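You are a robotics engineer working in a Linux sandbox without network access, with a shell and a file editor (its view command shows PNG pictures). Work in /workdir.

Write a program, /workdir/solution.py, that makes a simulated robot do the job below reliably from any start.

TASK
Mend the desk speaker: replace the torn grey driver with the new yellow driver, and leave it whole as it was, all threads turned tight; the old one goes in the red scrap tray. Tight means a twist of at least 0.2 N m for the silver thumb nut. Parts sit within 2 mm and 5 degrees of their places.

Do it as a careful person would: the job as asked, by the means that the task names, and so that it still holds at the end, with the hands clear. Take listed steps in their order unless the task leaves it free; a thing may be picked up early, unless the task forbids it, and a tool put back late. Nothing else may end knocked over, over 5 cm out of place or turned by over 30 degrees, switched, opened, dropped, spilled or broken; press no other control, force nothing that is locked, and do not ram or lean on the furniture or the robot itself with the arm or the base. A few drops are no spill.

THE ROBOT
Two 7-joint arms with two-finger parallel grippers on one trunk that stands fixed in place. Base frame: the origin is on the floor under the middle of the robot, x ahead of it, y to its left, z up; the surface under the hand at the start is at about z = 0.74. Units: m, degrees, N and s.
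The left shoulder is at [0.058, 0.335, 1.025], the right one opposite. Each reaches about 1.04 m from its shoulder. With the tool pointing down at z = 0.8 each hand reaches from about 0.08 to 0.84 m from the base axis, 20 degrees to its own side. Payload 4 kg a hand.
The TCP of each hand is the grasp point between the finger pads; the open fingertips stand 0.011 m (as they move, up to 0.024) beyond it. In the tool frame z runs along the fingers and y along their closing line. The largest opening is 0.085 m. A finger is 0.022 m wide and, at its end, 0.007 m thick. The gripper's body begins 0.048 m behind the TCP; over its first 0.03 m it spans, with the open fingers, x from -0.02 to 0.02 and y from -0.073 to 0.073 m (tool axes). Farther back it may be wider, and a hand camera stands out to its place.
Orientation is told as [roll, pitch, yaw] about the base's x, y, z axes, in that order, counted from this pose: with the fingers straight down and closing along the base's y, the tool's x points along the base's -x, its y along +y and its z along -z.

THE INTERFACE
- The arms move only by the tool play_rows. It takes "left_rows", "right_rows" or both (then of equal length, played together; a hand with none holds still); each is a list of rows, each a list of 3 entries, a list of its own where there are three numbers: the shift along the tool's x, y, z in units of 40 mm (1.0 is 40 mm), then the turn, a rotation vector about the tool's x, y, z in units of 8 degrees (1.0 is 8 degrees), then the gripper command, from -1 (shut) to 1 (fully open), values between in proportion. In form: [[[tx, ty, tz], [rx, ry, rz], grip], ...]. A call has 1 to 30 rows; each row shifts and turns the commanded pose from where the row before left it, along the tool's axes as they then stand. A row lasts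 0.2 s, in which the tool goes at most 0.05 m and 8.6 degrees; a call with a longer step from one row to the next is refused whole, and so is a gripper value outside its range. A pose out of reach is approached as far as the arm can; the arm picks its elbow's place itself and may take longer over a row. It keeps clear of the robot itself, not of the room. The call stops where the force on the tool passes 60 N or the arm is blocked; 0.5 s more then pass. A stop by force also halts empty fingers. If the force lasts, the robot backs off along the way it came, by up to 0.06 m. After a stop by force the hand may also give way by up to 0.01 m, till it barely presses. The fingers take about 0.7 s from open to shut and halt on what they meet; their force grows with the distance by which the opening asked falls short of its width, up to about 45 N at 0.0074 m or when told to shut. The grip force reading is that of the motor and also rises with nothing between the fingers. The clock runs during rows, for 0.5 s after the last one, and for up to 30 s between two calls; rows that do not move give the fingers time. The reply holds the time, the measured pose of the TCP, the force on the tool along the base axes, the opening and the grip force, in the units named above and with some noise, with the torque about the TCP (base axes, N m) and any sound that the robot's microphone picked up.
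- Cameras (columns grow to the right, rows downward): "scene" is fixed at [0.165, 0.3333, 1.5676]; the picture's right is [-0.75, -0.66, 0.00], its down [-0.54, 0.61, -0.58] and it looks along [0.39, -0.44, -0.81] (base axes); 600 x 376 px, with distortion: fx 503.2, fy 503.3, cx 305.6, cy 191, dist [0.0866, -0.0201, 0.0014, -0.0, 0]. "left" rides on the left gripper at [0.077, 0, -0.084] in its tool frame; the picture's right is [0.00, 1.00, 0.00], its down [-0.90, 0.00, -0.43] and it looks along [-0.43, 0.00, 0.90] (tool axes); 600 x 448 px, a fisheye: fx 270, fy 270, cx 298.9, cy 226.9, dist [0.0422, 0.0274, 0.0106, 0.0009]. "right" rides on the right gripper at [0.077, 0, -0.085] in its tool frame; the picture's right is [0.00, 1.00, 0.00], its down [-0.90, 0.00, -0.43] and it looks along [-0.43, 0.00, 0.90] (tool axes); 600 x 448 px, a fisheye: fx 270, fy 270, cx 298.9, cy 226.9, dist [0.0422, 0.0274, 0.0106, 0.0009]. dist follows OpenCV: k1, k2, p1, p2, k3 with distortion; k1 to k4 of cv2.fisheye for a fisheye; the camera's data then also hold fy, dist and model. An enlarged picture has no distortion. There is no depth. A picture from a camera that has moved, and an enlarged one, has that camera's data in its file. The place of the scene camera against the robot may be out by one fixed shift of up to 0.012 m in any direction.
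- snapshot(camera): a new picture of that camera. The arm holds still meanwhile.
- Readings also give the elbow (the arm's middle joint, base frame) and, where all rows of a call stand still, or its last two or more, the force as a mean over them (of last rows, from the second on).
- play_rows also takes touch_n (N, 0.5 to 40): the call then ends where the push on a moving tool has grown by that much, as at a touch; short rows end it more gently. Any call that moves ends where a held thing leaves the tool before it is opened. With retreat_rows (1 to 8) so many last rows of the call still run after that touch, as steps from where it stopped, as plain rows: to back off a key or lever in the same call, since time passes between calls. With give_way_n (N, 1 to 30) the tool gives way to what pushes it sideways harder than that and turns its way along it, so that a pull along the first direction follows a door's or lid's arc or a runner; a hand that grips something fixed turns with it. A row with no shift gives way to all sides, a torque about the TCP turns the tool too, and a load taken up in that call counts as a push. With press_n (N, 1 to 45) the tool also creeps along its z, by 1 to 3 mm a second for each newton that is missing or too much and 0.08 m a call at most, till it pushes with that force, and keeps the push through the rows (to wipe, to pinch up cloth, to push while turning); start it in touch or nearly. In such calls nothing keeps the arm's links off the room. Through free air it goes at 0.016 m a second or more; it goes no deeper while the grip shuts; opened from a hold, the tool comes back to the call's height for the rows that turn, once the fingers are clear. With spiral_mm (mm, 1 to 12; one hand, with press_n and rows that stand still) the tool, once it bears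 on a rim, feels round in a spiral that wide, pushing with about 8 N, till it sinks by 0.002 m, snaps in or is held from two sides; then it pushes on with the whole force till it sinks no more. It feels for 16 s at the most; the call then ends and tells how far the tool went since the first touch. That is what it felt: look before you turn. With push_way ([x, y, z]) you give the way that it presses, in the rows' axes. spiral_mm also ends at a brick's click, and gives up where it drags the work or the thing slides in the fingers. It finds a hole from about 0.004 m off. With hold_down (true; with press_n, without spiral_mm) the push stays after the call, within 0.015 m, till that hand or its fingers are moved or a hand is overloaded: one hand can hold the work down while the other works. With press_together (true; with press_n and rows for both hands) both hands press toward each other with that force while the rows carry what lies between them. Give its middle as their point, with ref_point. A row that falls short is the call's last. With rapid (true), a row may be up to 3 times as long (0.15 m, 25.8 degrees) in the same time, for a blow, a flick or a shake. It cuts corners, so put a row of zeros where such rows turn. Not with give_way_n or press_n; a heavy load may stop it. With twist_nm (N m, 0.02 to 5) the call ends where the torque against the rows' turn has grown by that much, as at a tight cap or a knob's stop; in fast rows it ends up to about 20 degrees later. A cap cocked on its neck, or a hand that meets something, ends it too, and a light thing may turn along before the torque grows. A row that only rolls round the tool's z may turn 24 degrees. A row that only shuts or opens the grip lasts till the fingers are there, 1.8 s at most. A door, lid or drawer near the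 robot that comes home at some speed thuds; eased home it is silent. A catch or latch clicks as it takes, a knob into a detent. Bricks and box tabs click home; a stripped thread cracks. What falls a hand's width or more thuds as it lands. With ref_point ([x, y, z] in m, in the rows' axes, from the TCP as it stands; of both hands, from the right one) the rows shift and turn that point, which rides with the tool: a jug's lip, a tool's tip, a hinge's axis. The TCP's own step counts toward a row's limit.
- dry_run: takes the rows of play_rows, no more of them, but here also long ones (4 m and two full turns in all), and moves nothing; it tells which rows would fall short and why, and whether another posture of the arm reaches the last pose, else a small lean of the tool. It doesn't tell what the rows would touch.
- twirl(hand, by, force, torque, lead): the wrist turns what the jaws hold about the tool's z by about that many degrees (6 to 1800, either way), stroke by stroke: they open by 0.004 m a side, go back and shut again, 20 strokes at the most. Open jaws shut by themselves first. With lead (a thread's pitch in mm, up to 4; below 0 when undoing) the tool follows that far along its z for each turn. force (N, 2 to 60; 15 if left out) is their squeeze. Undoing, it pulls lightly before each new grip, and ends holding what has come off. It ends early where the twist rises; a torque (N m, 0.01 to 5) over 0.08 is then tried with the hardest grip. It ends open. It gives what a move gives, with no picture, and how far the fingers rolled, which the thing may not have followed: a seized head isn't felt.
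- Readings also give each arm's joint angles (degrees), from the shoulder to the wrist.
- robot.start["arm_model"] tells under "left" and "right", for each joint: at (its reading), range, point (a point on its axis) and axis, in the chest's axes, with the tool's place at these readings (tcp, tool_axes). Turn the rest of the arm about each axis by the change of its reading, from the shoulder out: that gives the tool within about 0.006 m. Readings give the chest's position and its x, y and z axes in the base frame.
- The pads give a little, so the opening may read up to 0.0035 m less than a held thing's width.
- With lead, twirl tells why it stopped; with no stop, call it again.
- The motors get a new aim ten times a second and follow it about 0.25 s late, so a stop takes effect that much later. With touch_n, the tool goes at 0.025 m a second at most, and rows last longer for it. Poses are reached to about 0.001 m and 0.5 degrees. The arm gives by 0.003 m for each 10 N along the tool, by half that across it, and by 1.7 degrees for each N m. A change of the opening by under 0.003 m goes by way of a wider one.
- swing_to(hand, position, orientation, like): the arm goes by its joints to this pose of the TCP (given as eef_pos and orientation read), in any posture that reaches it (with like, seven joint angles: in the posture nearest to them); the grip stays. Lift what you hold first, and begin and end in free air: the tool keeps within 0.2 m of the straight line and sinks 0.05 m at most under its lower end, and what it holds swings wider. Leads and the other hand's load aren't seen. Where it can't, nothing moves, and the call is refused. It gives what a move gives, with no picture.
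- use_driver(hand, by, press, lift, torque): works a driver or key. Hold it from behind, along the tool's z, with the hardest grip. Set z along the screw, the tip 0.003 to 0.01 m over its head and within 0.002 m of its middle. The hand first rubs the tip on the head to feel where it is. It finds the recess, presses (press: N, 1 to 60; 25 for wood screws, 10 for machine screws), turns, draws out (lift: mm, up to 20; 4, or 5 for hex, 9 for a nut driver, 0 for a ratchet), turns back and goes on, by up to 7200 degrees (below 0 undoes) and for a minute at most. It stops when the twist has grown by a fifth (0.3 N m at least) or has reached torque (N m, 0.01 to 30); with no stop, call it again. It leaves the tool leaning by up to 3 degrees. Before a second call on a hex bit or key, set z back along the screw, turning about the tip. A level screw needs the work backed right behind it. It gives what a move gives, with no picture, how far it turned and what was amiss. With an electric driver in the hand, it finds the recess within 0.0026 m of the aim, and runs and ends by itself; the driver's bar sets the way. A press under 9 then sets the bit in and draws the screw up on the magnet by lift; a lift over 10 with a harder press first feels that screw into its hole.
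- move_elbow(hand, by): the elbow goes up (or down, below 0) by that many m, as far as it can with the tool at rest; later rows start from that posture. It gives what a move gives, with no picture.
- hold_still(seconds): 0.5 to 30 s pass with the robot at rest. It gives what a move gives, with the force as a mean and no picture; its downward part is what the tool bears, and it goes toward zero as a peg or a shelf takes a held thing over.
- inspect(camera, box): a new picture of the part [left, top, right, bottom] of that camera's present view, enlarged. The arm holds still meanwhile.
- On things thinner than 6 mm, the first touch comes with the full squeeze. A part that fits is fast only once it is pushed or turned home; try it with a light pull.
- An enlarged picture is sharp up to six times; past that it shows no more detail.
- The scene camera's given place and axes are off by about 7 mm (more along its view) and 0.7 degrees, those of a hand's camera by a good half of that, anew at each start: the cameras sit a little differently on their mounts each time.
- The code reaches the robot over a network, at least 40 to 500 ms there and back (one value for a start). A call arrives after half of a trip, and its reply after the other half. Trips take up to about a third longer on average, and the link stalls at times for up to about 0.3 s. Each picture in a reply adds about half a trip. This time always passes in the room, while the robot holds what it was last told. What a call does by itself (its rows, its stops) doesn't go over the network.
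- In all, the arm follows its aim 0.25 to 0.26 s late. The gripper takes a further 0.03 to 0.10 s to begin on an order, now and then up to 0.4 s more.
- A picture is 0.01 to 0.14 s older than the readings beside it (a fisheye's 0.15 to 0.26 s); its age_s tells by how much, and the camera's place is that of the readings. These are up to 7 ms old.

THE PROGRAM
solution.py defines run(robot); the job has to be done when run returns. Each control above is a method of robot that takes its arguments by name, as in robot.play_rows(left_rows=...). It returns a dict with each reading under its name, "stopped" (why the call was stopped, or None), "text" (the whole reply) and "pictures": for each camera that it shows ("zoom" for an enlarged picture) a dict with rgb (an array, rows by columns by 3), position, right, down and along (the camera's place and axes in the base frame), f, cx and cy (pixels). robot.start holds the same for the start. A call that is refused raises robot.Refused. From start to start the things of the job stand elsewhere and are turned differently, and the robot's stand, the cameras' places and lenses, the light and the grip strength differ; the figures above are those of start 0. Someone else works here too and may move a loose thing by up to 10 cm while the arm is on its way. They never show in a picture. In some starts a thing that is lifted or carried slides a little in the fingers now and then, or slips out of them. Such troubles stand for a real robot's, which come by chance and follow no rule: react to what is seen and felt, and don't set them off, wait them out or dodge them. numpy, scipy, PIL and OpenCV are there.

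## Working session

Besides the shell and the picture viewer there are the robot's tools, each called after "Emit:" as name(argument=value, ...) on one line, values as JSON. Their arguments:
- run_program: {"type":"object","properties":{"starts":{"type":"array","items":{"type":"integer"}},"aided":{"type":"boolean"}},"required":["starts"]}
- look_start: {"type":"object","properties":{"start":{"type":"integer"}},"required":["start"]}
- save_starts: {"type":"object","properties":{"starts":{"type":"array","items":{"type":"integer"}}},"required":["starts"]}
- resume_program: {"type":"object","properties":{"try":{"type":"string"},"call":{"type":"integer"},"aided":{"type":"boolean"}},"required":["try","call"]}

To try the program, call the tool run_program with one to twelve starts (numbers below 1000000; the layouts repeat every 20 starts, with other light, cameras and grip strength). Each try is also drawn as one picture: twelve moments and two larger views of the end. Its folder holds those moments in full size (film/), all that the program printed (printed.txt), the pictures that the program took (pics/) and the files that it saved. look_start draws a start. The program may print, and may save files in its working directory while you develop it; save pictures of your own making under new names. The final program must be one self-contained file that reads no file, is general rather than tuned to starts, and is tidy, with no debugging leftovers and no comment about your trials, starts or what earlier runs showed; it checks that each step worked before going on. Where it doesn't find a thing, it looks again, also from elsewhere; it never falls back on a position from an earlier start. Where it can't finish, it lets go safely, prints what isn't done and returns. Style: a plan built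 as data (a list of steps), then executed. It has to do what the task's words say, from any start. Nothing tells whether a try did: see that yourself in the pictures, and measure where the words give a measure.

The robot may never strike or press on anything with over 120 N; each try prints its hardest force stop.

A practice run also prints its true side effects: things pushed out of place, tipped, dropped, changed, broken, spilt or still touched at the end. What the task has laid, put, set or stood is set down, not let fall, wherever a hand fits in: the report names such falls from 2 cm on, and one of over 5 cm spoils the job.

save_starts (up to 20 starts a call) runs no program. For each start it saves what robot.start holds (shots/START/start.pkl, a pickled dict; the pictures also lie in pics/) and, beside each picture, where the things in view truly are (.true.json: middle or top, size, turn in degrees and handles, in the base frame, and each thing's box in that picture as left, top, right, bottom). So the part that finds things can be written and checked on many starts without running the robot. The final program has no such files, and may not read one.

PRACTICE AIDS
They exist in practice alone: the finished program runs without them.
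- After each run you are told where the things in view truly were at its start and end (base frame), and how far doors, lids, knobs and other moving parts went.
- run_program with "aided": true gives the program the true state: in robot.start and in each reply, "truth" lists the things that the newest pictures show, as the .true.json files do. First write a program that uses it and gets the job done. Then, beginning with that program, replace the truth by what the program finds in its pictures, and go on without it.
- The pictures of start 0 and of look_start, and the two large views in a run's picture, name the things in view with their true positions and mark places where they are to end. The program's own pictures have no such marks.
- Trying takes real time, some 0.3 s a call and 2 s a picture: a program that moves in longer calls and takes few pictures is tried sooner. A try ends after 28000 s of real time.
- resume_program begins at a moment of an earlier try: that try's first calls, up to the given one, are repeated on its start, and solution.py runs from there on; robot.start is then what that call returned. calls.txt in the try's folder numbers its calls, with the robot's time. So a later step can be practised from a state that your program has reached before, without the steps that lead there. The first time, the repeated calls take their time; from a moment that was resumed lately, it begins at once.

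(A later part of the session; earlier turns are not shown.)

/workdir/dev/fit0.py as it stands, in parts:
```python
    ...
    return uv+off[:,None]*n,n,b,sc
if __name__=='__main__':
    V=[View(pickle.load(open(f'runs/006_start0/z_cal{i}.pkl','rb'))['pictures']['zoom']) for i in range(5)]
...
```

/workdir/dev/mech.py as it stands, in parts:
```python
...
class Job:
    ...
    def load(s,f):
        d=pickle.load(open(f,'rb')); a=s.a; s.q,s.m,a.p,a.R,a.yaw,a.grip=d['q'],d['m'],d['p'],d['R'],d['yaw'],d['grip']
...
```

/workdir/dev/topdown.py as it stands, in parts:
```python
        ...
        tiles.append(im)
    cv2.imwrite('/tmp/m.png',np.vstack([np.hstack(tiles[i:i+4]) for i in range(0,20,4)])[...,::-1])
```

```bash
cd /workdir/runs; grep -v '^back' 007*/printed.txt | cut -c1-200 | head -120
```

```text
left      2.0 [0.3308 0.4206 1.0782] err [ 0.8  0.6 -1.8] [-0.1 -0.2 -0. ] F [0.1, 0.1, 0.3] Tz 0.01 gap 0.0851 0.1 j7 157.2 elb 0.5473  
cal       4.3 [ 0.572  -0.0535  0.9684] err [ 0.7 -0.2 -1.6] [-0.2  0.2 -0.4] F [-0.4, -1.5, -0.1] Tz 0.02 gap 0.0852 0.0 j7 78.4 elb -0.2693  
cal       6.9 [ 0.478  -0.0354  0.91  ] err [ 0.2 -0.4  0. ] [-0.  -0.1 -0.1] F [0.4, 0.3, -0.4] Tz -0.02 gap 0.0852 0.1 j7 15.5 elb -0.2389  
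cal       9.4 [ 0.4536 -0.0565  0.9109] err [ 0.6 -0.7  0.9] [ 0.2 -0.5  0. ] F [1.4, -0.2, 0.4] Tz -0.02 gap 0.0852 0.1 j7 -45.6 elb -0.2221  
cal       12.0 [ 0.5543 -0.0274  0.9698] err [-1.2  0.3 -0.2] [-0.1 -0.1  0. ] F [0.2, 0.6, -1.0] Tz 0.0 gap 0.0852 0.0 j7 -85.1 elb -0.1762  
   cab [ 0.5129 -0.0539] -93.47 inl 429 495 0.19 [ 0.7919  2.3346 -9.3641] [ 0.4388 -0.5522  0.6405]
above     15.5 [ 0.5115 -0.0773  0.8998] err [ 0.  -0.4 -0.2] [ 0.4 -0.   0.1] F [-0.4, -0.2, 0.2] Tz -0.05 gap 0.0383 0.1 j7 -161.2 elb -0.1399  
   cab [ 0.5145 -0.0554] -93.43 inl 90 92 0.16
down      17.3 [ 0.5127 -0.0783  0.8654] err [-0.4  0.1 -0.2] [0.3 0.1 0.3] F [0.2, 0.4, 1.0] Tz -0.03 gap 0.0383 0.0 j7 -160.0 elb -0.1323  
stroke    22.8 [ 0.5123 -0.0782  0.8666] err [-0.8  0.2  0.2] [-0.1 -0.   0.2] F [-2.6, 0.5, -1.7] Tz -0.04 gap 0.0251 44.9 j7 53.9 elb -0.3515  
stroke    33.1 [ 0.5121 -0.0782  0.8675] err [-1.   0.2  0.4] [0.  0.1 0.3] F [-2.5, 1.4, -0.5] Tz 0.0 gap 0.025 6.9 j7 48.9 elb -0.3706  
stroke    43.4 [ 0.5128 -0.0784  0.8679] err [-0.3 -0.   0. ] [0.1 0.3 0.1] F [-4.2, -1.8, -3.2] Tz -0.02 gap 0.0252 9.3 j7 51.5 elb -0.3651  
stroke    54.3 [ 0.5132 -0.0793  0.8675] err [ 0.1 -0.9 -1.1] [0.  0.  0.3] F [-2.7, -0.3, -1.3] Tz -0.02 gap 0.0252 8.8 j7 52.1 elb -0.3607  
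stroke    64.2 [ 0.5131 -0.0797  0.8685] err [-0.  -1.3 -0.9] [-0.3  0.1  0.3] F [-1.5, -2.9, -2.5] Tz 0.01 gap 0.0251 4.9 j7 54.9 elb -0.3474  
stroke    75.3 [ 0.5133 -0.0802  0.8691] err [ 0.2 -1.8 -1. ] [-0.1  0.   0.2] F [-0.7, -2.8, 0.9] Tz -0.03 gap 0.0252 7.6 j7 55.6 elb -0.3476  
stroke    85.6 [ 0.5133 -0.0793  0.8699] err [ 0.2 -0.9 -1. ] [-0.5 -0.2  0.5] F [-3.0, -3.1, -3.9] Tz -0.01 gap 0.0254 4.9 j7 51.3 elb -0.3621  
pull      86.9 [ 0.513  -0.0794  0.8699] err [ -0.1  -1.  -11. ] [-0.1  0.2 -0. ] F [-2.0, -1.4, 0.2] Tz -0.02 gap 0.0254 5.5 j7 51.2 elb -0.3629 stopped in row 2 (right hand): the force on the tool c
stroke    97.2 [ 0.5125 -0.0797  0.8709] err [-0.6 -1.3 -0.7] [-0.3 -0.1  0.4] F [-0.9, -4.1, -3.5] Tz 0.03 gap 0.0253 4.7 j7 54.7 elb -0.3469  
pull      98.5 [ 0.5132 -0.0796  0.8706] err [  0.1  -1.2 -11. ] [-0.3  0.1  0.2] F [-1.0, -3.2, -0.2] Tz 0.0 gap 0.0253 8.6 j7 54.9 elb -0.3482 stopped in row 3 (right hand): the force on the tool ch
stroke    108.7 [ 0.5135 -0.079   0.8746] err [ 0.4 -0.6  2.2] [ 0.1 -0.   0.2] F [-1.7, -3.5, 0.6] Tz 0.0 gap 0.0253 5.7 j7 56.0 elb -0.3495  
pull      110.3 [ 0.5137 -0.077   0.8831] err [0.6 1.4 0.7] [ 0.4  0.1 -0. ] F [-0.2, -0.1, -0.4] Tz -0.04 gap 0.0253 5.7 j7 56.3 elb -0.3482  
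squeeze   111.4 [ 0.5137 -0.077   0.8829] err [0.4 1.  0.3] [ 0.2  0.  -0. ] F [0.0, 0.2, 0.5] Tz 0.01 gap 0.0253 41.7 j7 56.3 elb -0.3482  
lift      112.3 [ 0.5145 -0.0775  0.8994] err [ 1.1  0.2 -0.6] [ 0.4  0.1 -0.1] F [-0.1, 0.1, 0.0] Tz -0.01 gap 0.0253 42.0 j7 57.4 elb -0.3498  
over      114.8 [ 0.3885 -0.2213  0.7693] err [-1.5 -1.3 -2.3] [ 0.1  0.1 -0.2] F [0.3, 0.5, -0.4] Tz -0.01 gap 0.0253 42.0 j7 15.6 elb -0.3911  
set       116.2 [ 0.3882 -0.22    0.767 ] err [-1.8  0.   5.4] [0.  0.1 0. ] F [0.0, 0.3, -0.2] Tz -0.01 gap 0.0253 41.6 j7 15.2 elb -0.3906 stopped in row 4 (right hand): the force on the tool change
   set at 0.741375
free      117.5 [ 0.3874 -0.219   0.8094] err [-0.8  1.  -1.2] [ 0.1 -0.4 -0.1] F [0.4, -0.2, 0.2] Tz -0.01 gap 0.0381 0.0 j7 21.4 elb -0.4033  
up        118.9 [ 0.3871 -0.2188  0.8996] err [-0.9  0.9 -0.4] [ 0.1 -0.4 -0. ] F [0.1, 0.0, 0.2] Tz 0.0 gap 0.0381 0.0 j7 34.1 elb -0.4202  
above     125.6 [0.5202 0.0154 0.9006] err [ 1.5 -0.1  0.6] [-0.1  0.2 -0.1] F [-0.4, -0.7, 0.9] Tz -0.01 gap 0.0381 0.0 j7 -173.9 elb -0.1378  
   cab [ 0.5144 -0.057 ] -92.44 inl 55 59 0.17
down      127.5 [0.5181 0.0137 0.8649] err [ 0.7 -0.2 -0.7] [-0.1  0.1  0.1] F [0.0, -0.2, -0.1] Tz -0.01 gap 0.0381 0.1 j7 -169.0 elb -0.1174  
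stroke    133.2 [0.5192 0.0138 0.8658] err [ 1.8 -0.1 -0.6] [ 0.1 -0.2  0.2] F [-0.3, 3.1, -5.6] Tz -0.01 gap 0.0251 44.3 j7 58.7 elb -0.2722  
stroke    144.5 [0.5165 0.0151 0.8675] err [-0.9  1.2  0.4] [ 0.1 -0.   0.1] F [-0.9, 1.3, 0.0] Tz 0.0 gap 0.0252 9.5 j7 56.2 elb -0.2813  
stroke    154.7 [0.5175 0.0142 0.8673] err [ 0.1  0.3 -0.6] [ 0.1 -0.   0.3] F [-0.7, 2.4, 0.8] Tz -0.02 gap 0.0251 7.9 j7 59.3 elb -0.276  
stroke    165.0 [0.5183 0.014  0.8681] err [ 0.9  0.1 -0.5] [0.1 0.2 0.3] F [-1.2, 2.8, -5.1] Tz -0.03 gap 0.025 5.3 j7 56.0 elb -0.2811  
stroke    176.1 [0.5162 0.015  0.8699] err [-1.2  1.1  0.5] [0.2 0.2 0.2] F [-1.0, -0.4, -0.8] Tz 0.06 gap 0.0251 9.2 j7 56.4 elb -0.2782  
stroke    186.4 [0.5176 0.014  0.8701] err [ 0.2  0.1 -0. ] [0.3 0.1 0.1] F [-3.4, 1.4, 0.6] Tz 0.0 gap 0.0255 9.2 j7 55.7 elb -0.282  
stroke    196.5 [0.5181 0.0146 0.8696] err [ 0.7  0.7 -1.3] [0.2 0.  0.1] F [-1.8, 2.4, 0.9] Tz -0.02 gap 0.0253 8.2 j7 57.7 elb -0.2772  
pull      197.9 [0.518  0.0145 0.8701] err [  0.6   0.6 -10.8] [ 0.1 -0.1 -0.3] F [1.3, 2.0, -1.6] Tz -0.02 gap 0.0253 8.1 j7 57.3 elb -0.2764 stopped in row 4 (right hand): the force on the tool chan
stroke    208.3 [0.5158 0.0149 0.8736] err [-1.6  1.   2. ] [ 0.2 -0.1  0.8] F [-4.7, 3.2, 1.0] Tz -0.01 gap 0.0255 6.0 j7 58.7 elb -0.2744  
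pull      209.4 [0.5159 0.0148 0.8736] err [-1.5  0.9 -8. ] [0.2 0.  0.5] F [-2.0, 2.1, -0.6] Tz 0.03 gap 0.0255 5.7 j7 58.6 elb -0.2744 stopped in row 2 (right hand): the force on the tool changed by
stroke    219.9 [0.5175 0.0132 0.8726] err [ 0.1 -0.7  0.2] [-0.1  0.1 -0.4] F [-2.6, 1.4, 0.4] Tz -0.01 gap 0.0252 9.1 j7 57.1 elb -0.2778  
pull      221.6 [0.5181 0.0127 0.8819] err [ 0.7 -1.2 -0.5] [-0.1 -0.1 -0.5] F [-0.5, -0.2, 0.6] Tz 0.01 gap 0.0252 8.8 j7 57.5 elb -0.2769  
squeeze   222.7 [0.5179 0.0122 0.8822] err [ 0.3 -1.4 -0. ] [-0.1  0.  -0.3] F [-0.4, -0.2, 0.1] Tz 0.03 gap 0.0252 41.7 j7 57.6 elb -0.2769  
lift      223.6 [0.5181 0.0117 0.9   ] err [ 0.4 -1.5  0. ] [-0.1  0.2  0. ] F [-0.4, -0.4, -0.4] Tz 0.01 gap 0.0252 41.9 j7 59.0 elb -0.278  
over      226.5 [ 0.3898 -0.2712  0.7711] err [-0.2 -1.2 -0.5] [-0.3  0.1  0. ] F [0.8, 1.0, -1.1] Tz -0.01 gap 0.0252 42.1 j7 16.7 elb -0.4625  
set       228.3 [ 0.3899 -0.2702  0.7647] err [-0.1 -0.2  3.1] [-0.3  0.1  0. ] F [-0.9, 0.7, -0.4] Tz -0.02 gap 0.0252 41.8 j7 15.6 elb -0.461 stopped in row 5 (right hand): the force on the tool cha
   set at 0.739075
free      229.7 [ 0.3897 -0.2697  0.8103] err [-0.2  0.5 -0.3] [ 0.4 -0.   0. ] F [0.8, -0.9, -0.5] Tz -0.02 gap 0.0379 0.0 j7 24.0 elb -0.4723  
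up        231.1 [ 0.3895 -0.2705  0.8999] err [-0.3 -0.5 -0.1] [ 0.1 -0.3 -0.1] F [0.1, -0.3, 0.1] Tz 0.02 gap 0.0379 0.1 j7 35.6 elb -0.4803  
above     233.1 [ 0.5137 -0.0803  0.9016] err [ 0.3 -0.3  1.6] [ 0.1  0.1 -0.1] F [-0.1, -0.9, -0.2] Tz 0.01 gap 0.034 0.1 j7 26.8 elb -0.3446  
       wooden speaker cabinet [0.514, -0.057, 0.796] -92.0 0
       black clamp plate [0.515, -0.033, 0.82] -92.0 0
       silver grille [0.515, -0.033, 0.826] -92.0 0
       red rubber washer [0.517, 0.014, 0.836] -86.0 0
       red rubber washer [0.514, -0.079, 0.835] -83.0 0
   cab [ 0.5151 -0.0578] -92.49 inl 94 96 0.31
down      234.6 [ 0.5149 -0.0806  0.856 ] err [ 0.8  0.2 -0.3] [ 0.1 -0.  -0.1] F [0.2, -0.2, 0.4] Tz -0.01 gap 0.034 0.2 j7 24.3 elb -0.3429  
grip      235.9 [ 0.5144 -0.0807  0.8562] err [ 0.  0. -0.] [ 0.1  0.1 -0. ] F [-1.4, -0.4, 0.1] Tz 0.02 gap 0.0196 45.2 j7 24.3 elb -0.3429  
lift      237.1 [ 0.5146 -0.081   0.9014] err [ 0.2 -0.3  1.4] [ 0.2 -0.  -0.1] F [2.0, -0.5, -0.9] Tz -0.03 gap 0.0196 44.8 j7 26.8 elb -0.3424  
over      239.7 [ 0.4396 -0.2402  0.772 ] err [-0.4 -0.2  0.7] [ 0.2 -0.  -0. ] F [-0.1, 0.2, 0.4] Tz -0.01 gap 0.0196 44.0 j7 21.1 elb -0.446  
set       241.5 [ 0.4394 -0.2404  0.7654] err [-0.6 -0.4  4.1] [ 0.2 -0.  -0. ] F [0.3, 1.1, 0.7] Tz -0.06 gap 0.0196 44.4 j7 20.5 elb -0.4436 stopped in row 6 (right hand): the force on the tool chan
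   set at 0.7400666666666667
free      242.7 [ 0.4397 -0.2411  0.81  ] err [ 0.3 -0.7 -0.3] [-0.2 -0.4  0. ] F [0.1, 0.5, -0.2] Tz -0.04 gap 0.0325 0.0 j7 25.5 elb -0.4499  
up        244.1 [ 0.439  -0.2407  0.9011] err [-0.5 -0.1  1.1] [-0.1  0.  -0.1] F [-0.5, -0.8, -0.6] Tz -0.02 gap 0.0325 0.1 j7 34.6 elb -0.463  
above     246.7 [0.5204 0.0139 0.899 ] err [ 2.2  0.7 -1. ] [ 0.1  0.1 -0.1] F [-0.8, -0.1, 0.2] Tz -0.02 gap 0.0344 0.0 j7 23.4 elb -0.2641  
       wooden speaker cabinet [0.514, -0.057, 0.796] -92.0 0
       black clamp plate [0.516, -0.033, 0.82] -92.0 0
       silver grille [0.516, -0.033, 0.826] -92.0 0
       red rubber washer [0.518, 0.014, 0.835] -86.0 0
       red rubber washer [0.439, -0.239, 0.744] -82.0 0
   cab [ 0.5143 -0.0575] -92.42 inl 71 81 0.35
down      249.1 [0.5185 0.0145 0.8548] err [ 1.2  1.1 -1.5] [ 0.   0.2 -0.1] F [-0.5, -0.1, 0.3] Tz 0.0 gap 0.0344 0.0 j7 21.6 elb -0.2632  
grip      250.3 [0.518  0.014  0.8551] err [ 0.4  0.3 -0.8] [ 0.   0.2 -0.1] F [-2.9, -0.7, 0.1] Tz 0.0 gap 0.0199 44.7 j7 21.6 elb -0.2632  
lift      251.6 [0.5182 0.0153 0.899 ] err [ 0.5  1.5 -1. ] [-0.3 -0.1 -0.1] F [-0.4, 0.6, 0.1] Tz -0.01 gap 0.0199 45.3 j7 22.8 elb -0.2634  
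over      255.2 [ 0.444  -0.2897  0.8781] err [  4.    0.3 106.8] [-1.  -0.9  0.4] F [0.5, -0.9, -0.3] Tz 0.01 gap 0.0199 44.3 j7 40.8 elb -0.4758 stopped in row 10 (right hand): the arm was blocked (
set       268.3 [ 0.4377 -0.2894  0.7642] err [-2.3  0.6  2.9] [-0.1  0.   0.1] F [0.8, -0.1, 1.1] Tz -0.01 gap 0.0199 44.7 j7 28.5 elb -0.4714 stopped in row 29 (right hand): the force on the tool ch
   set at 0.7388666666666667
free      269.8 [ 0.4372 -0.2893  0.8106] err [-0.5  0.1  0.3] [-0.1 -0.1  0. ] F [-0.3, -0.4, 0.0] Tz 0.02 gap 0.0329 0.0 j7 34.5 elb -0.4756  
up        271.1 [ 0.4341 -0.2877  0.9003] err [-3.5  1.7  0.3] [-0.1 -0.2  0. ] F [0.0, -0.3, -0.3] Tz -0.02 gap 0.0329 0.1 j7 43.6 elb -0.4791  
above     273.8 [ 0.518  -0.0354  0.9008] err [ 2.7 -1.9  0.8] [ 0.2 -0.1  0. ] F [-0.4, 0.3, 0.3] Tz -0.02 gap 0.0717 0.0 j7 26.9 elb -0.2997  
       wooden speaker cabinet [0.515, -0.056, 0.796] -92.0 0
       black clamp plate [0.517, -0.033, 0.82] -92.0 0
       silver grille [0.517, -0.033, 0.826] -92.0 0
       red rubber washer [0.438, -0.289, 0.744] -82.0 0
       red rubber washer [0.439, -0.239, 0.744] -82.0 0
   cab [ 0.5154 -0.0572] -92.79 inl 137 140 0.14
down      275.6 [ 0.5169 -0.0341  0.8434] err [ 0.4 -0.8 -0.2] [ 0.1 -0.   0.1] F [-0.2, 0.4, 0.1] Tz 0.04 gap 0.0717 0.0 j7 23.9 elb -0.2948  
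grip      277.4 [ 0.5171 -0.0342  0.8443] err [ 0.5 -0.7  0.8] [0.2 0.2 0.1] F [-2.1, 1.4, 0.1] Tz 0.01 gap 0.0569 44.6 j7 24.1 elb -0.298  
lift      279.4 [ 0.5168 -0.0338  0.899 ] err [ 0.  -0.1 -1. ] [0.2 0.1 0.1] F [0.1, -0.1, -1.0] Tz 0.02 gap 0.0569 44.4 j7 26.8 elb -0.3007  
over      281.9 [ 0.3734 -0.0502  0.769 ] err [ 1.4 -0.2  1.4] [-0.1 -0.1 -0.1] F [0.0, -0.8, 0.0] Tz 0.03 gap 0.0569 44.5 j7 -0.1 elb -0.2669  
set       283.6 [ 0.3729 -0.0489  0.7627] err [0.9 1.1 5.1] [-0.1  0.  -0.1] F [-0.8, -0.8, 0.7] Tz 0.04 gap 0.0569 44.3 j7 -0.7 elb -0.2622 stopped in row 5 (right hand): the force on the tool change
   set at 0.7411333333333334
free      285.1 [ 0.3715 -0.0492  0.8052] err [-1.4 -0.3 -1.4] [-0.  -0.1  0.1] F [-0.8, -0.6, -0.1] Tz 0.0 gap 0.0688 0.1 j7 3.3 elb -0.2839  
up        286.6 [ 0.3732 -0.05    0.901 ] err [ 0.7 -1.   1. ] [-0.  -0.1 -0. ] F [0.3, -0.4, -0.2] Tz 0.01 gap 0.0688 0.2 j7 11.4 elb -0.3197  
above     288.2 [ 0.5179 -0.037   0.8977] err [ 1.4 -3.7 -2.3] [ 0.   0.  -0.1] F [0.2, -0.2, -0.7] Tz -0.03 gap 0.0738 0.0 j7 26.0 elb -0.3021  
       wooden speaker cabinet [0.515, -0.056, 0.796] -92.0 0
       black clamp plate [0.517, -0.033, 0.82] -92.0 0
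       silver grille [0.373, -0.047, 0.745] -93.0 0
       red rubber washer [0.438, -0.289, 0.744] -82.0 0
       red rubber washer [0.439, -0.239, 0.744] -82.0 0
   cab [ 0.5159 -0.0569] -92.88 inl 135 140 0.34
down      290.4 [ 0.5154 -0.0321  0.8367] err [-1.7  0.8 -0.2] [ 0.   0.  -0.1] F [0.0, 0.7, -0.3] Tz 0.0 gap 0.0738 0.0 j7 23.0 elb -0.2907  
grip      292.1 [ 0.5155 -0.0322  0.8372] err [-1.1  0.5  0.4] [-0.1 -0.1 -0.1] F [-0.4, 0.0, -0.4] Tz -0.02 gap 0.0599 44.6 j7 22.9 elb -0.2907  
lift      293.7 [ 0.5168 -0.0318  0.901 ] err [0.5 0.7 1. ] [-0.  -0.1 -0.1] F [-0.3, -0.5, 0.4] Tz -0.03 gap 0.0599 44.7 j7 26.3 elb -0.2959  
over      296.6 [0.3851 0.1114 0.7643] err [ 0.1  1.4 -0.6] [0.2 0.1 0.3] F [-0.3, -0.1, -1.0] Tz -0.02 gap 0.0599 44.3 j7 0.7 elb -0.1559  
set       298.3 [0.3844 0.1102 0.7596] err [-0.6  0.2  4.7] [0.1 0.1 0.2] F [-0.6, -1.0, -0.1] Tz -0.02 gap 0.0599 44.8 j7 0.4 elb -0.1516 stopped in row 5 (right hand): the force on the tool changed 
   set at 0.7407333333333334
free      299.6 [0.385  0.1099 0.804 ] err [ 0.6 -0.3  0.1] [ 0.1 -0.  -0. ] F [0.3, -0.6, 0.5] Tz -0.04 gap 0.072 0.2 j7 2.5 elb -0.167  
up        301.2 [0.3845 0.1102 0.9012] err [-0.1  0.1  1.2] [ 0.2 -0.  -0. ] F [-0.9, 0.6, -0.3] Tz 0.01 gap 0.072 0.1 j7 6.6 elb -0.1857  
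above     302.9 [ 0.5162 -0.0344  0.9001] err [-0.9 -1.5  0.1] [ 0.2 -0.  -0. ] F [-0.3, -0.2, 0.8] Tz -0.02 gap 0.0699 0.1 j7 26.3 elb -0.2996  
       wooden speaker cabinet [0.515, -0.056, 0.796] -92.0 0
       new yellow driver [0.542, -0.27, 0.758] -107.0 0
       torn grey driver [0.517, -0.033, 0.8] -92.0 0
   cab [ 0.5159 -0.0575] -92.89 inl 138 140 0.13
down      304.9 [ 0.516  -0.0345  0.8323] err [-1.1 -1.  -0.2] [-0.  -0.1 -0. ] F [0.5, 0.0, 0.1] Tz 0.04 gap 0.0699 0.0 j7 23.4 elb -0.2899  
grip      306.7 [ 0.5162 -0.0346  0.8326] err [-0.6 -0.8  0.1] [-0.1  0.  -0. ] F [-1.2, 0.5, 0.3] Tz -0.02 gap 0.0563 45.1 j7 23.5 elb -0.2881  
lift      308.4 [ 0.5161 -0.0351  0.9289] err [-0.5 -1.1 -1.1] [-0.2  0.1 -0. ] F [0.0, -0.5, -1.0] Tz 0.01 gap 0.0563 44.7 j7 27.8 elb -0.2999  
to tray   310.7 [0.591  0.1847 0.9301] err [ 1.  -0.3  0.1] [-0.2  0.2 -0.2] F [0.0, -0.2, -1.5] Tz 0.0 gap 0.0563 44.7 j7 -4.7 elb -0.0806  
low       313.1 [0.5925 0.1859 0.8072] err [2.5 0.9 2.7] [-0.2 -0.1 -0.2] F [-0.1, -0.5, -1.1] Tz -0.01 gap 0.0563 44.1 j7 -11.7 elb -0.1039  
```

```bash
cd /workdir; cat > dev/pk.py <<'EOF'
import sys,pickle,numpy as np,cv2
def sheet(files,cols=4,W=450,out='/tmp/m.png'):
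    ims=[]
    for f in files:
        im=pickle.load(open(f,'rb'))['pic']['rgb']; c=np.zeros((600,600,3),np.uint8); c[:im.shape[0],:im.shape[1]]=im
        c=cv2.resize(c,(W,W),interpolation=cv2.INTER_AREA); cv2.putText(c,f.split('/')[-1][2:-4],(4,14),0,0.5,(0,255,0),1); ims.append(c)
    while len(ims)%cols: ims.append(ims[0]*0)
    cv2.imwrite(out,np.vstack([np.hstack(ims[i:i+cols]) for i in range(0,len(ims),cols)])[...,::-1])
if __name__=='__main__': sheet(sys.argv[1:])
EOF
cd runs/007_start0; grep -E '^back|blocked' printed.txt | cut -c1-260 | sed -n '1,3p;9,10p;17p'; python3 /workdir/dev/pk.py z_hand_{nutA,washA,grille,plate}.pkl z_table_{nutA,washA,grille,plate}.pkl z_above_{plate,old}.pkl z_hand_old.pkl z_empty.pkl z_tray.pkl z_overview.pkl z_overview_zoom.pkl z_above_nutB.pkl
```

```text
back      28.1 [ 0.5144 -0.0779  0.8668] err [1.3 0.5 0.4] [-0.2 -0.3 -0. ] F [0.1, -0.2, -0.5] Tz 0.01 gap 0.0331 0.1 j7 -139.7 elb -0.0263  
back      38.3 [ 0.5138 -0.0786  0.867 ] err [ 0.7 -0.2 -0.1] [-0.2  0.2 -0. ] F [-1.1, -0.7, -0.6] Tz 0.01 gap 0.0328 0.0 j7 -139.1 elb -0.0182  
back      49.2 [ 0.5136 -0.078   0.8693] err [0.5 0.4 1.4] [-0.1 -0.3 -0.3] F [-0.9, -0.6, 0.3] Tz -0.01 gap 0.0328 0.1 j7 -137.6 elb -0.0117  
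back      139.2 [0.5186 0.0143 0.8671] err [1.2 0.4 0.7] [-0.2 -0.3  0. ] F [-0.4, -0.4, 0.3] Tz -0.01 gap 0.0329 0.0 j7 -144.3 elb 0.0039  
back      149.6 [0.5181 0.0142 0.8666] err [ 0.7  0.3 -0.5] [-0.3  0.  -0.1] F [0.2, 1.0, 0.1] Tz 0.04 gap 0.0327 0.1 j7 -141.4 elb 0.0195  
over      255.2 [ 0.444  -0.2897  0.8781] err [  4.    0.3 106.8] [-1.  -0.9  0.4] F [0.5, -0.9, -0.3] Tz 0.01 gap 0.0199 44.3 j7 40.8 elb -0.4758 stopped in row 10 (right hand): the arm was blocked (upper arm on something outside); the commanded pose is now t
```

View /tmp/m.png

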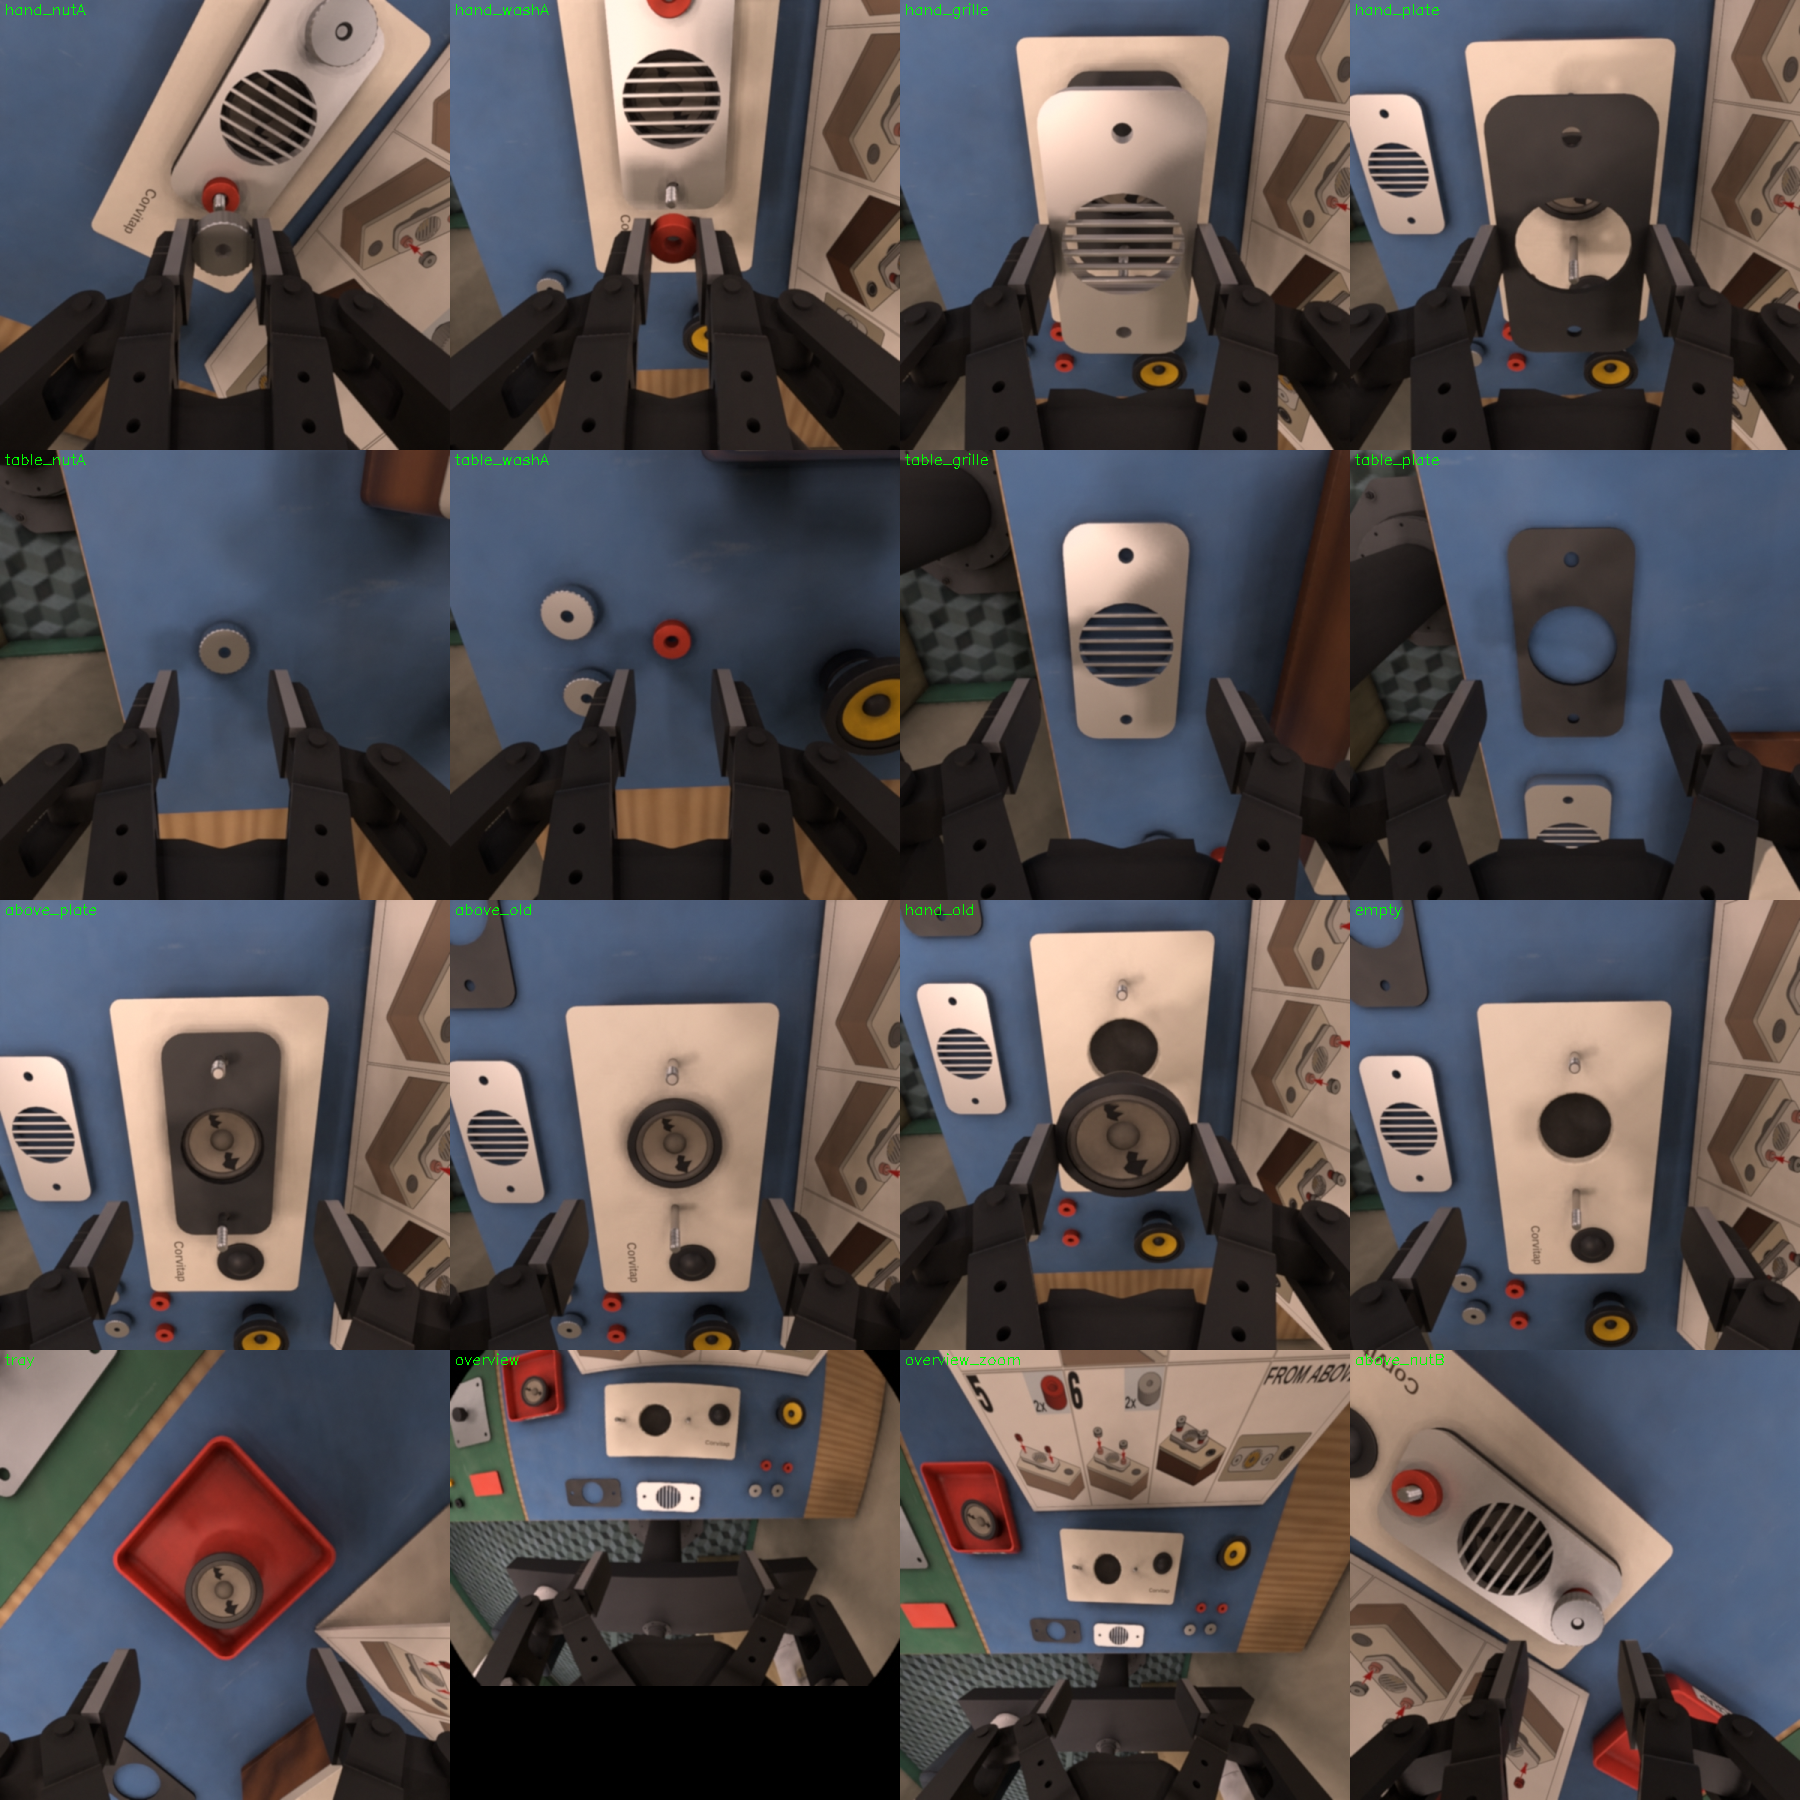

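```bash
cd /workdir; cat > dev/swivel.py <<'EOF'
import pickle,glob,numpy as np,sys
from scipy.spatial.transform import Rotation as Rot
np.set_printoptions(precision=2,suppress=True,linewidth=170)
L=[(pickle.load(open(f,'rb')),f) for f in glob.glob(sys.argv[1]+'/z_*.pkl')]
L.sort(key=lambda d:d[0]['last']['time'])
S=np.array([0.058,-0.335,1.025])
for d,f in L:
    l=d['last']; p=np.array(l['right_eef_pos']); R=Rot.from_euler('xyz',l['right_orientation'],degrees=True).as_matrix()@np.diag([-1,1,-1.])
    W=p-R[:,2]*0.3095; u=(W-S)/np.linalg.norm(W-S); E=np.array(l['right_elbow'])-S; E-=u*(E@u)
    side=np.cross([0,0,1],u); side/=np.linalg.norm(side); up=np.cross(u,side)
    a=np.degrees(np.arctan2(p[1]+.335,p[0]-.058))
    print('%-14s'%f.split('/')[-1][2:-4],'yaw-az %5.0f'%((l['right_orientation'][2]-a)%360-360),'d %.2f'%np.linalg.norm(W-S),'swivel %4.0f'%np.degrees(np.arctan2(E@side,E@up)),'r %.2f'%np.linalg.norm(E),np.array(l['right_joint angles']).round(0),'cam',(R.T@(d['pic']['position']-p))*1e3)
EOF
python3 dev/swivel.py runs/007_start0 | awk 'NR<=6 || NR%2==0'
```

```text
cal0           yaw-az   -87 d 0.64 swivel  -27 r 0.18 [ 13.  45. -34.  60.  24.  82.  78.] cam [ 75.86   0.24 -85.03]
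cal1           yaw-az  -154 d 0.55 swivel  -14 r 0.24 [ 23.  36. -20.  84.  14.  62.  16.] cam [ 77.12   0.86 -85.7 ]
cal2           yaw-az  -213 d 0.47 swivel   -1 r 0.27 [ 39.  25.  -1. 103.  12.  42. -46.] cam [ 77.27  -0.01 -85.09]
cal3           yaw-az  -270 d 0.64 swivel    5 r 0.18 [ 37.  40.  11.  62.  -7.  78. -85.] cam [ 77.99  -0.82 -85.66]
above_nutA     yaw-az  -360 d 0.55 swivel   20 r 0.24 [  48.   38.   33.   86.  -22.   63. -161.] cam [ 76.19  -1.05 -85.57]
hand_nutA      yaw-az   -90 d 0.55 swivel  -45 r 0.24 [ -2.  50. -60.  83.  44.  72.  57.] cam [ 76.2    0.76 -85.37]
above_nutB     yaw-az  -360 d 0.61 swivel    7 r 0.21 [  42.   43.   11.   70.   -8.   68. -174.] cam [ 76.58  -0.6  -85.13]
table_nutB     yaw-az  -104 d 0.35 swivel  -35 r 0.31 [-29.  42. -57. 124.  53.  43.  24.] cam [ 76.4    0.93 -85.47]
hand_washA     yaw-az  -122 d 0.55 swivel  -42 r 0.23 [ -1.  49. -58.  83.  42.  71.  27.] cam [ 76.6    0.77 -85.23]
above_washB    yaw-az  -130 d 0.61 swivel  -45 r 0.20 [ 12.  54. -55.  69.  43.  77.  23.] cam [ 76.38   0.99 -85.57]
table_washB    yaw-az   -99 d 0.39 swivel  -34 r 0.30 [-29.  43. -53. 116.  49.  46.  34.] cam [ 76.32   0.91 -85.13]
hand_grille    yaw-az  -126 d 0.58 swivel  -40 r 0.23 [  7.  50. -52.  77.  39.  72.  27.] cam [ 76.31   1.1  -85.44]
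above_plate    yaw-az  -126 d 0.58 swivel  -41 r 0.22 [  6.  50. -53.  77.  40.  72.  26.] cam [ 76.53   0.63 -85.5 ]
table_plate    yaw-az  -146 d 0.56 swivel  -38 r 0.24 [ 30.  56. -46.  82.  43.  60.   2.] cam [ 76.87   0.69 -86.07]
hand_old       yaw-az  -126 d 0.59 swivel  -40 r 0.22 [  7.  48. -53.  74.  37.  76.  28.] cam [ 76.68   1.56 -86.17]
tray           yaw-az  -180 d 0.73 swivel  -39 r 0.07 [ 38.  68. -38.  22.  36.  86.  -8.] cam [ 77.18   1.02 -85.09]
overview       yaw-az  -217 d 0.55 swivel  -19 r 0.24 [ 12.  25. -37.  83.  15.  77. -50.] cam [ 77.75   0.24 -85.44]
```

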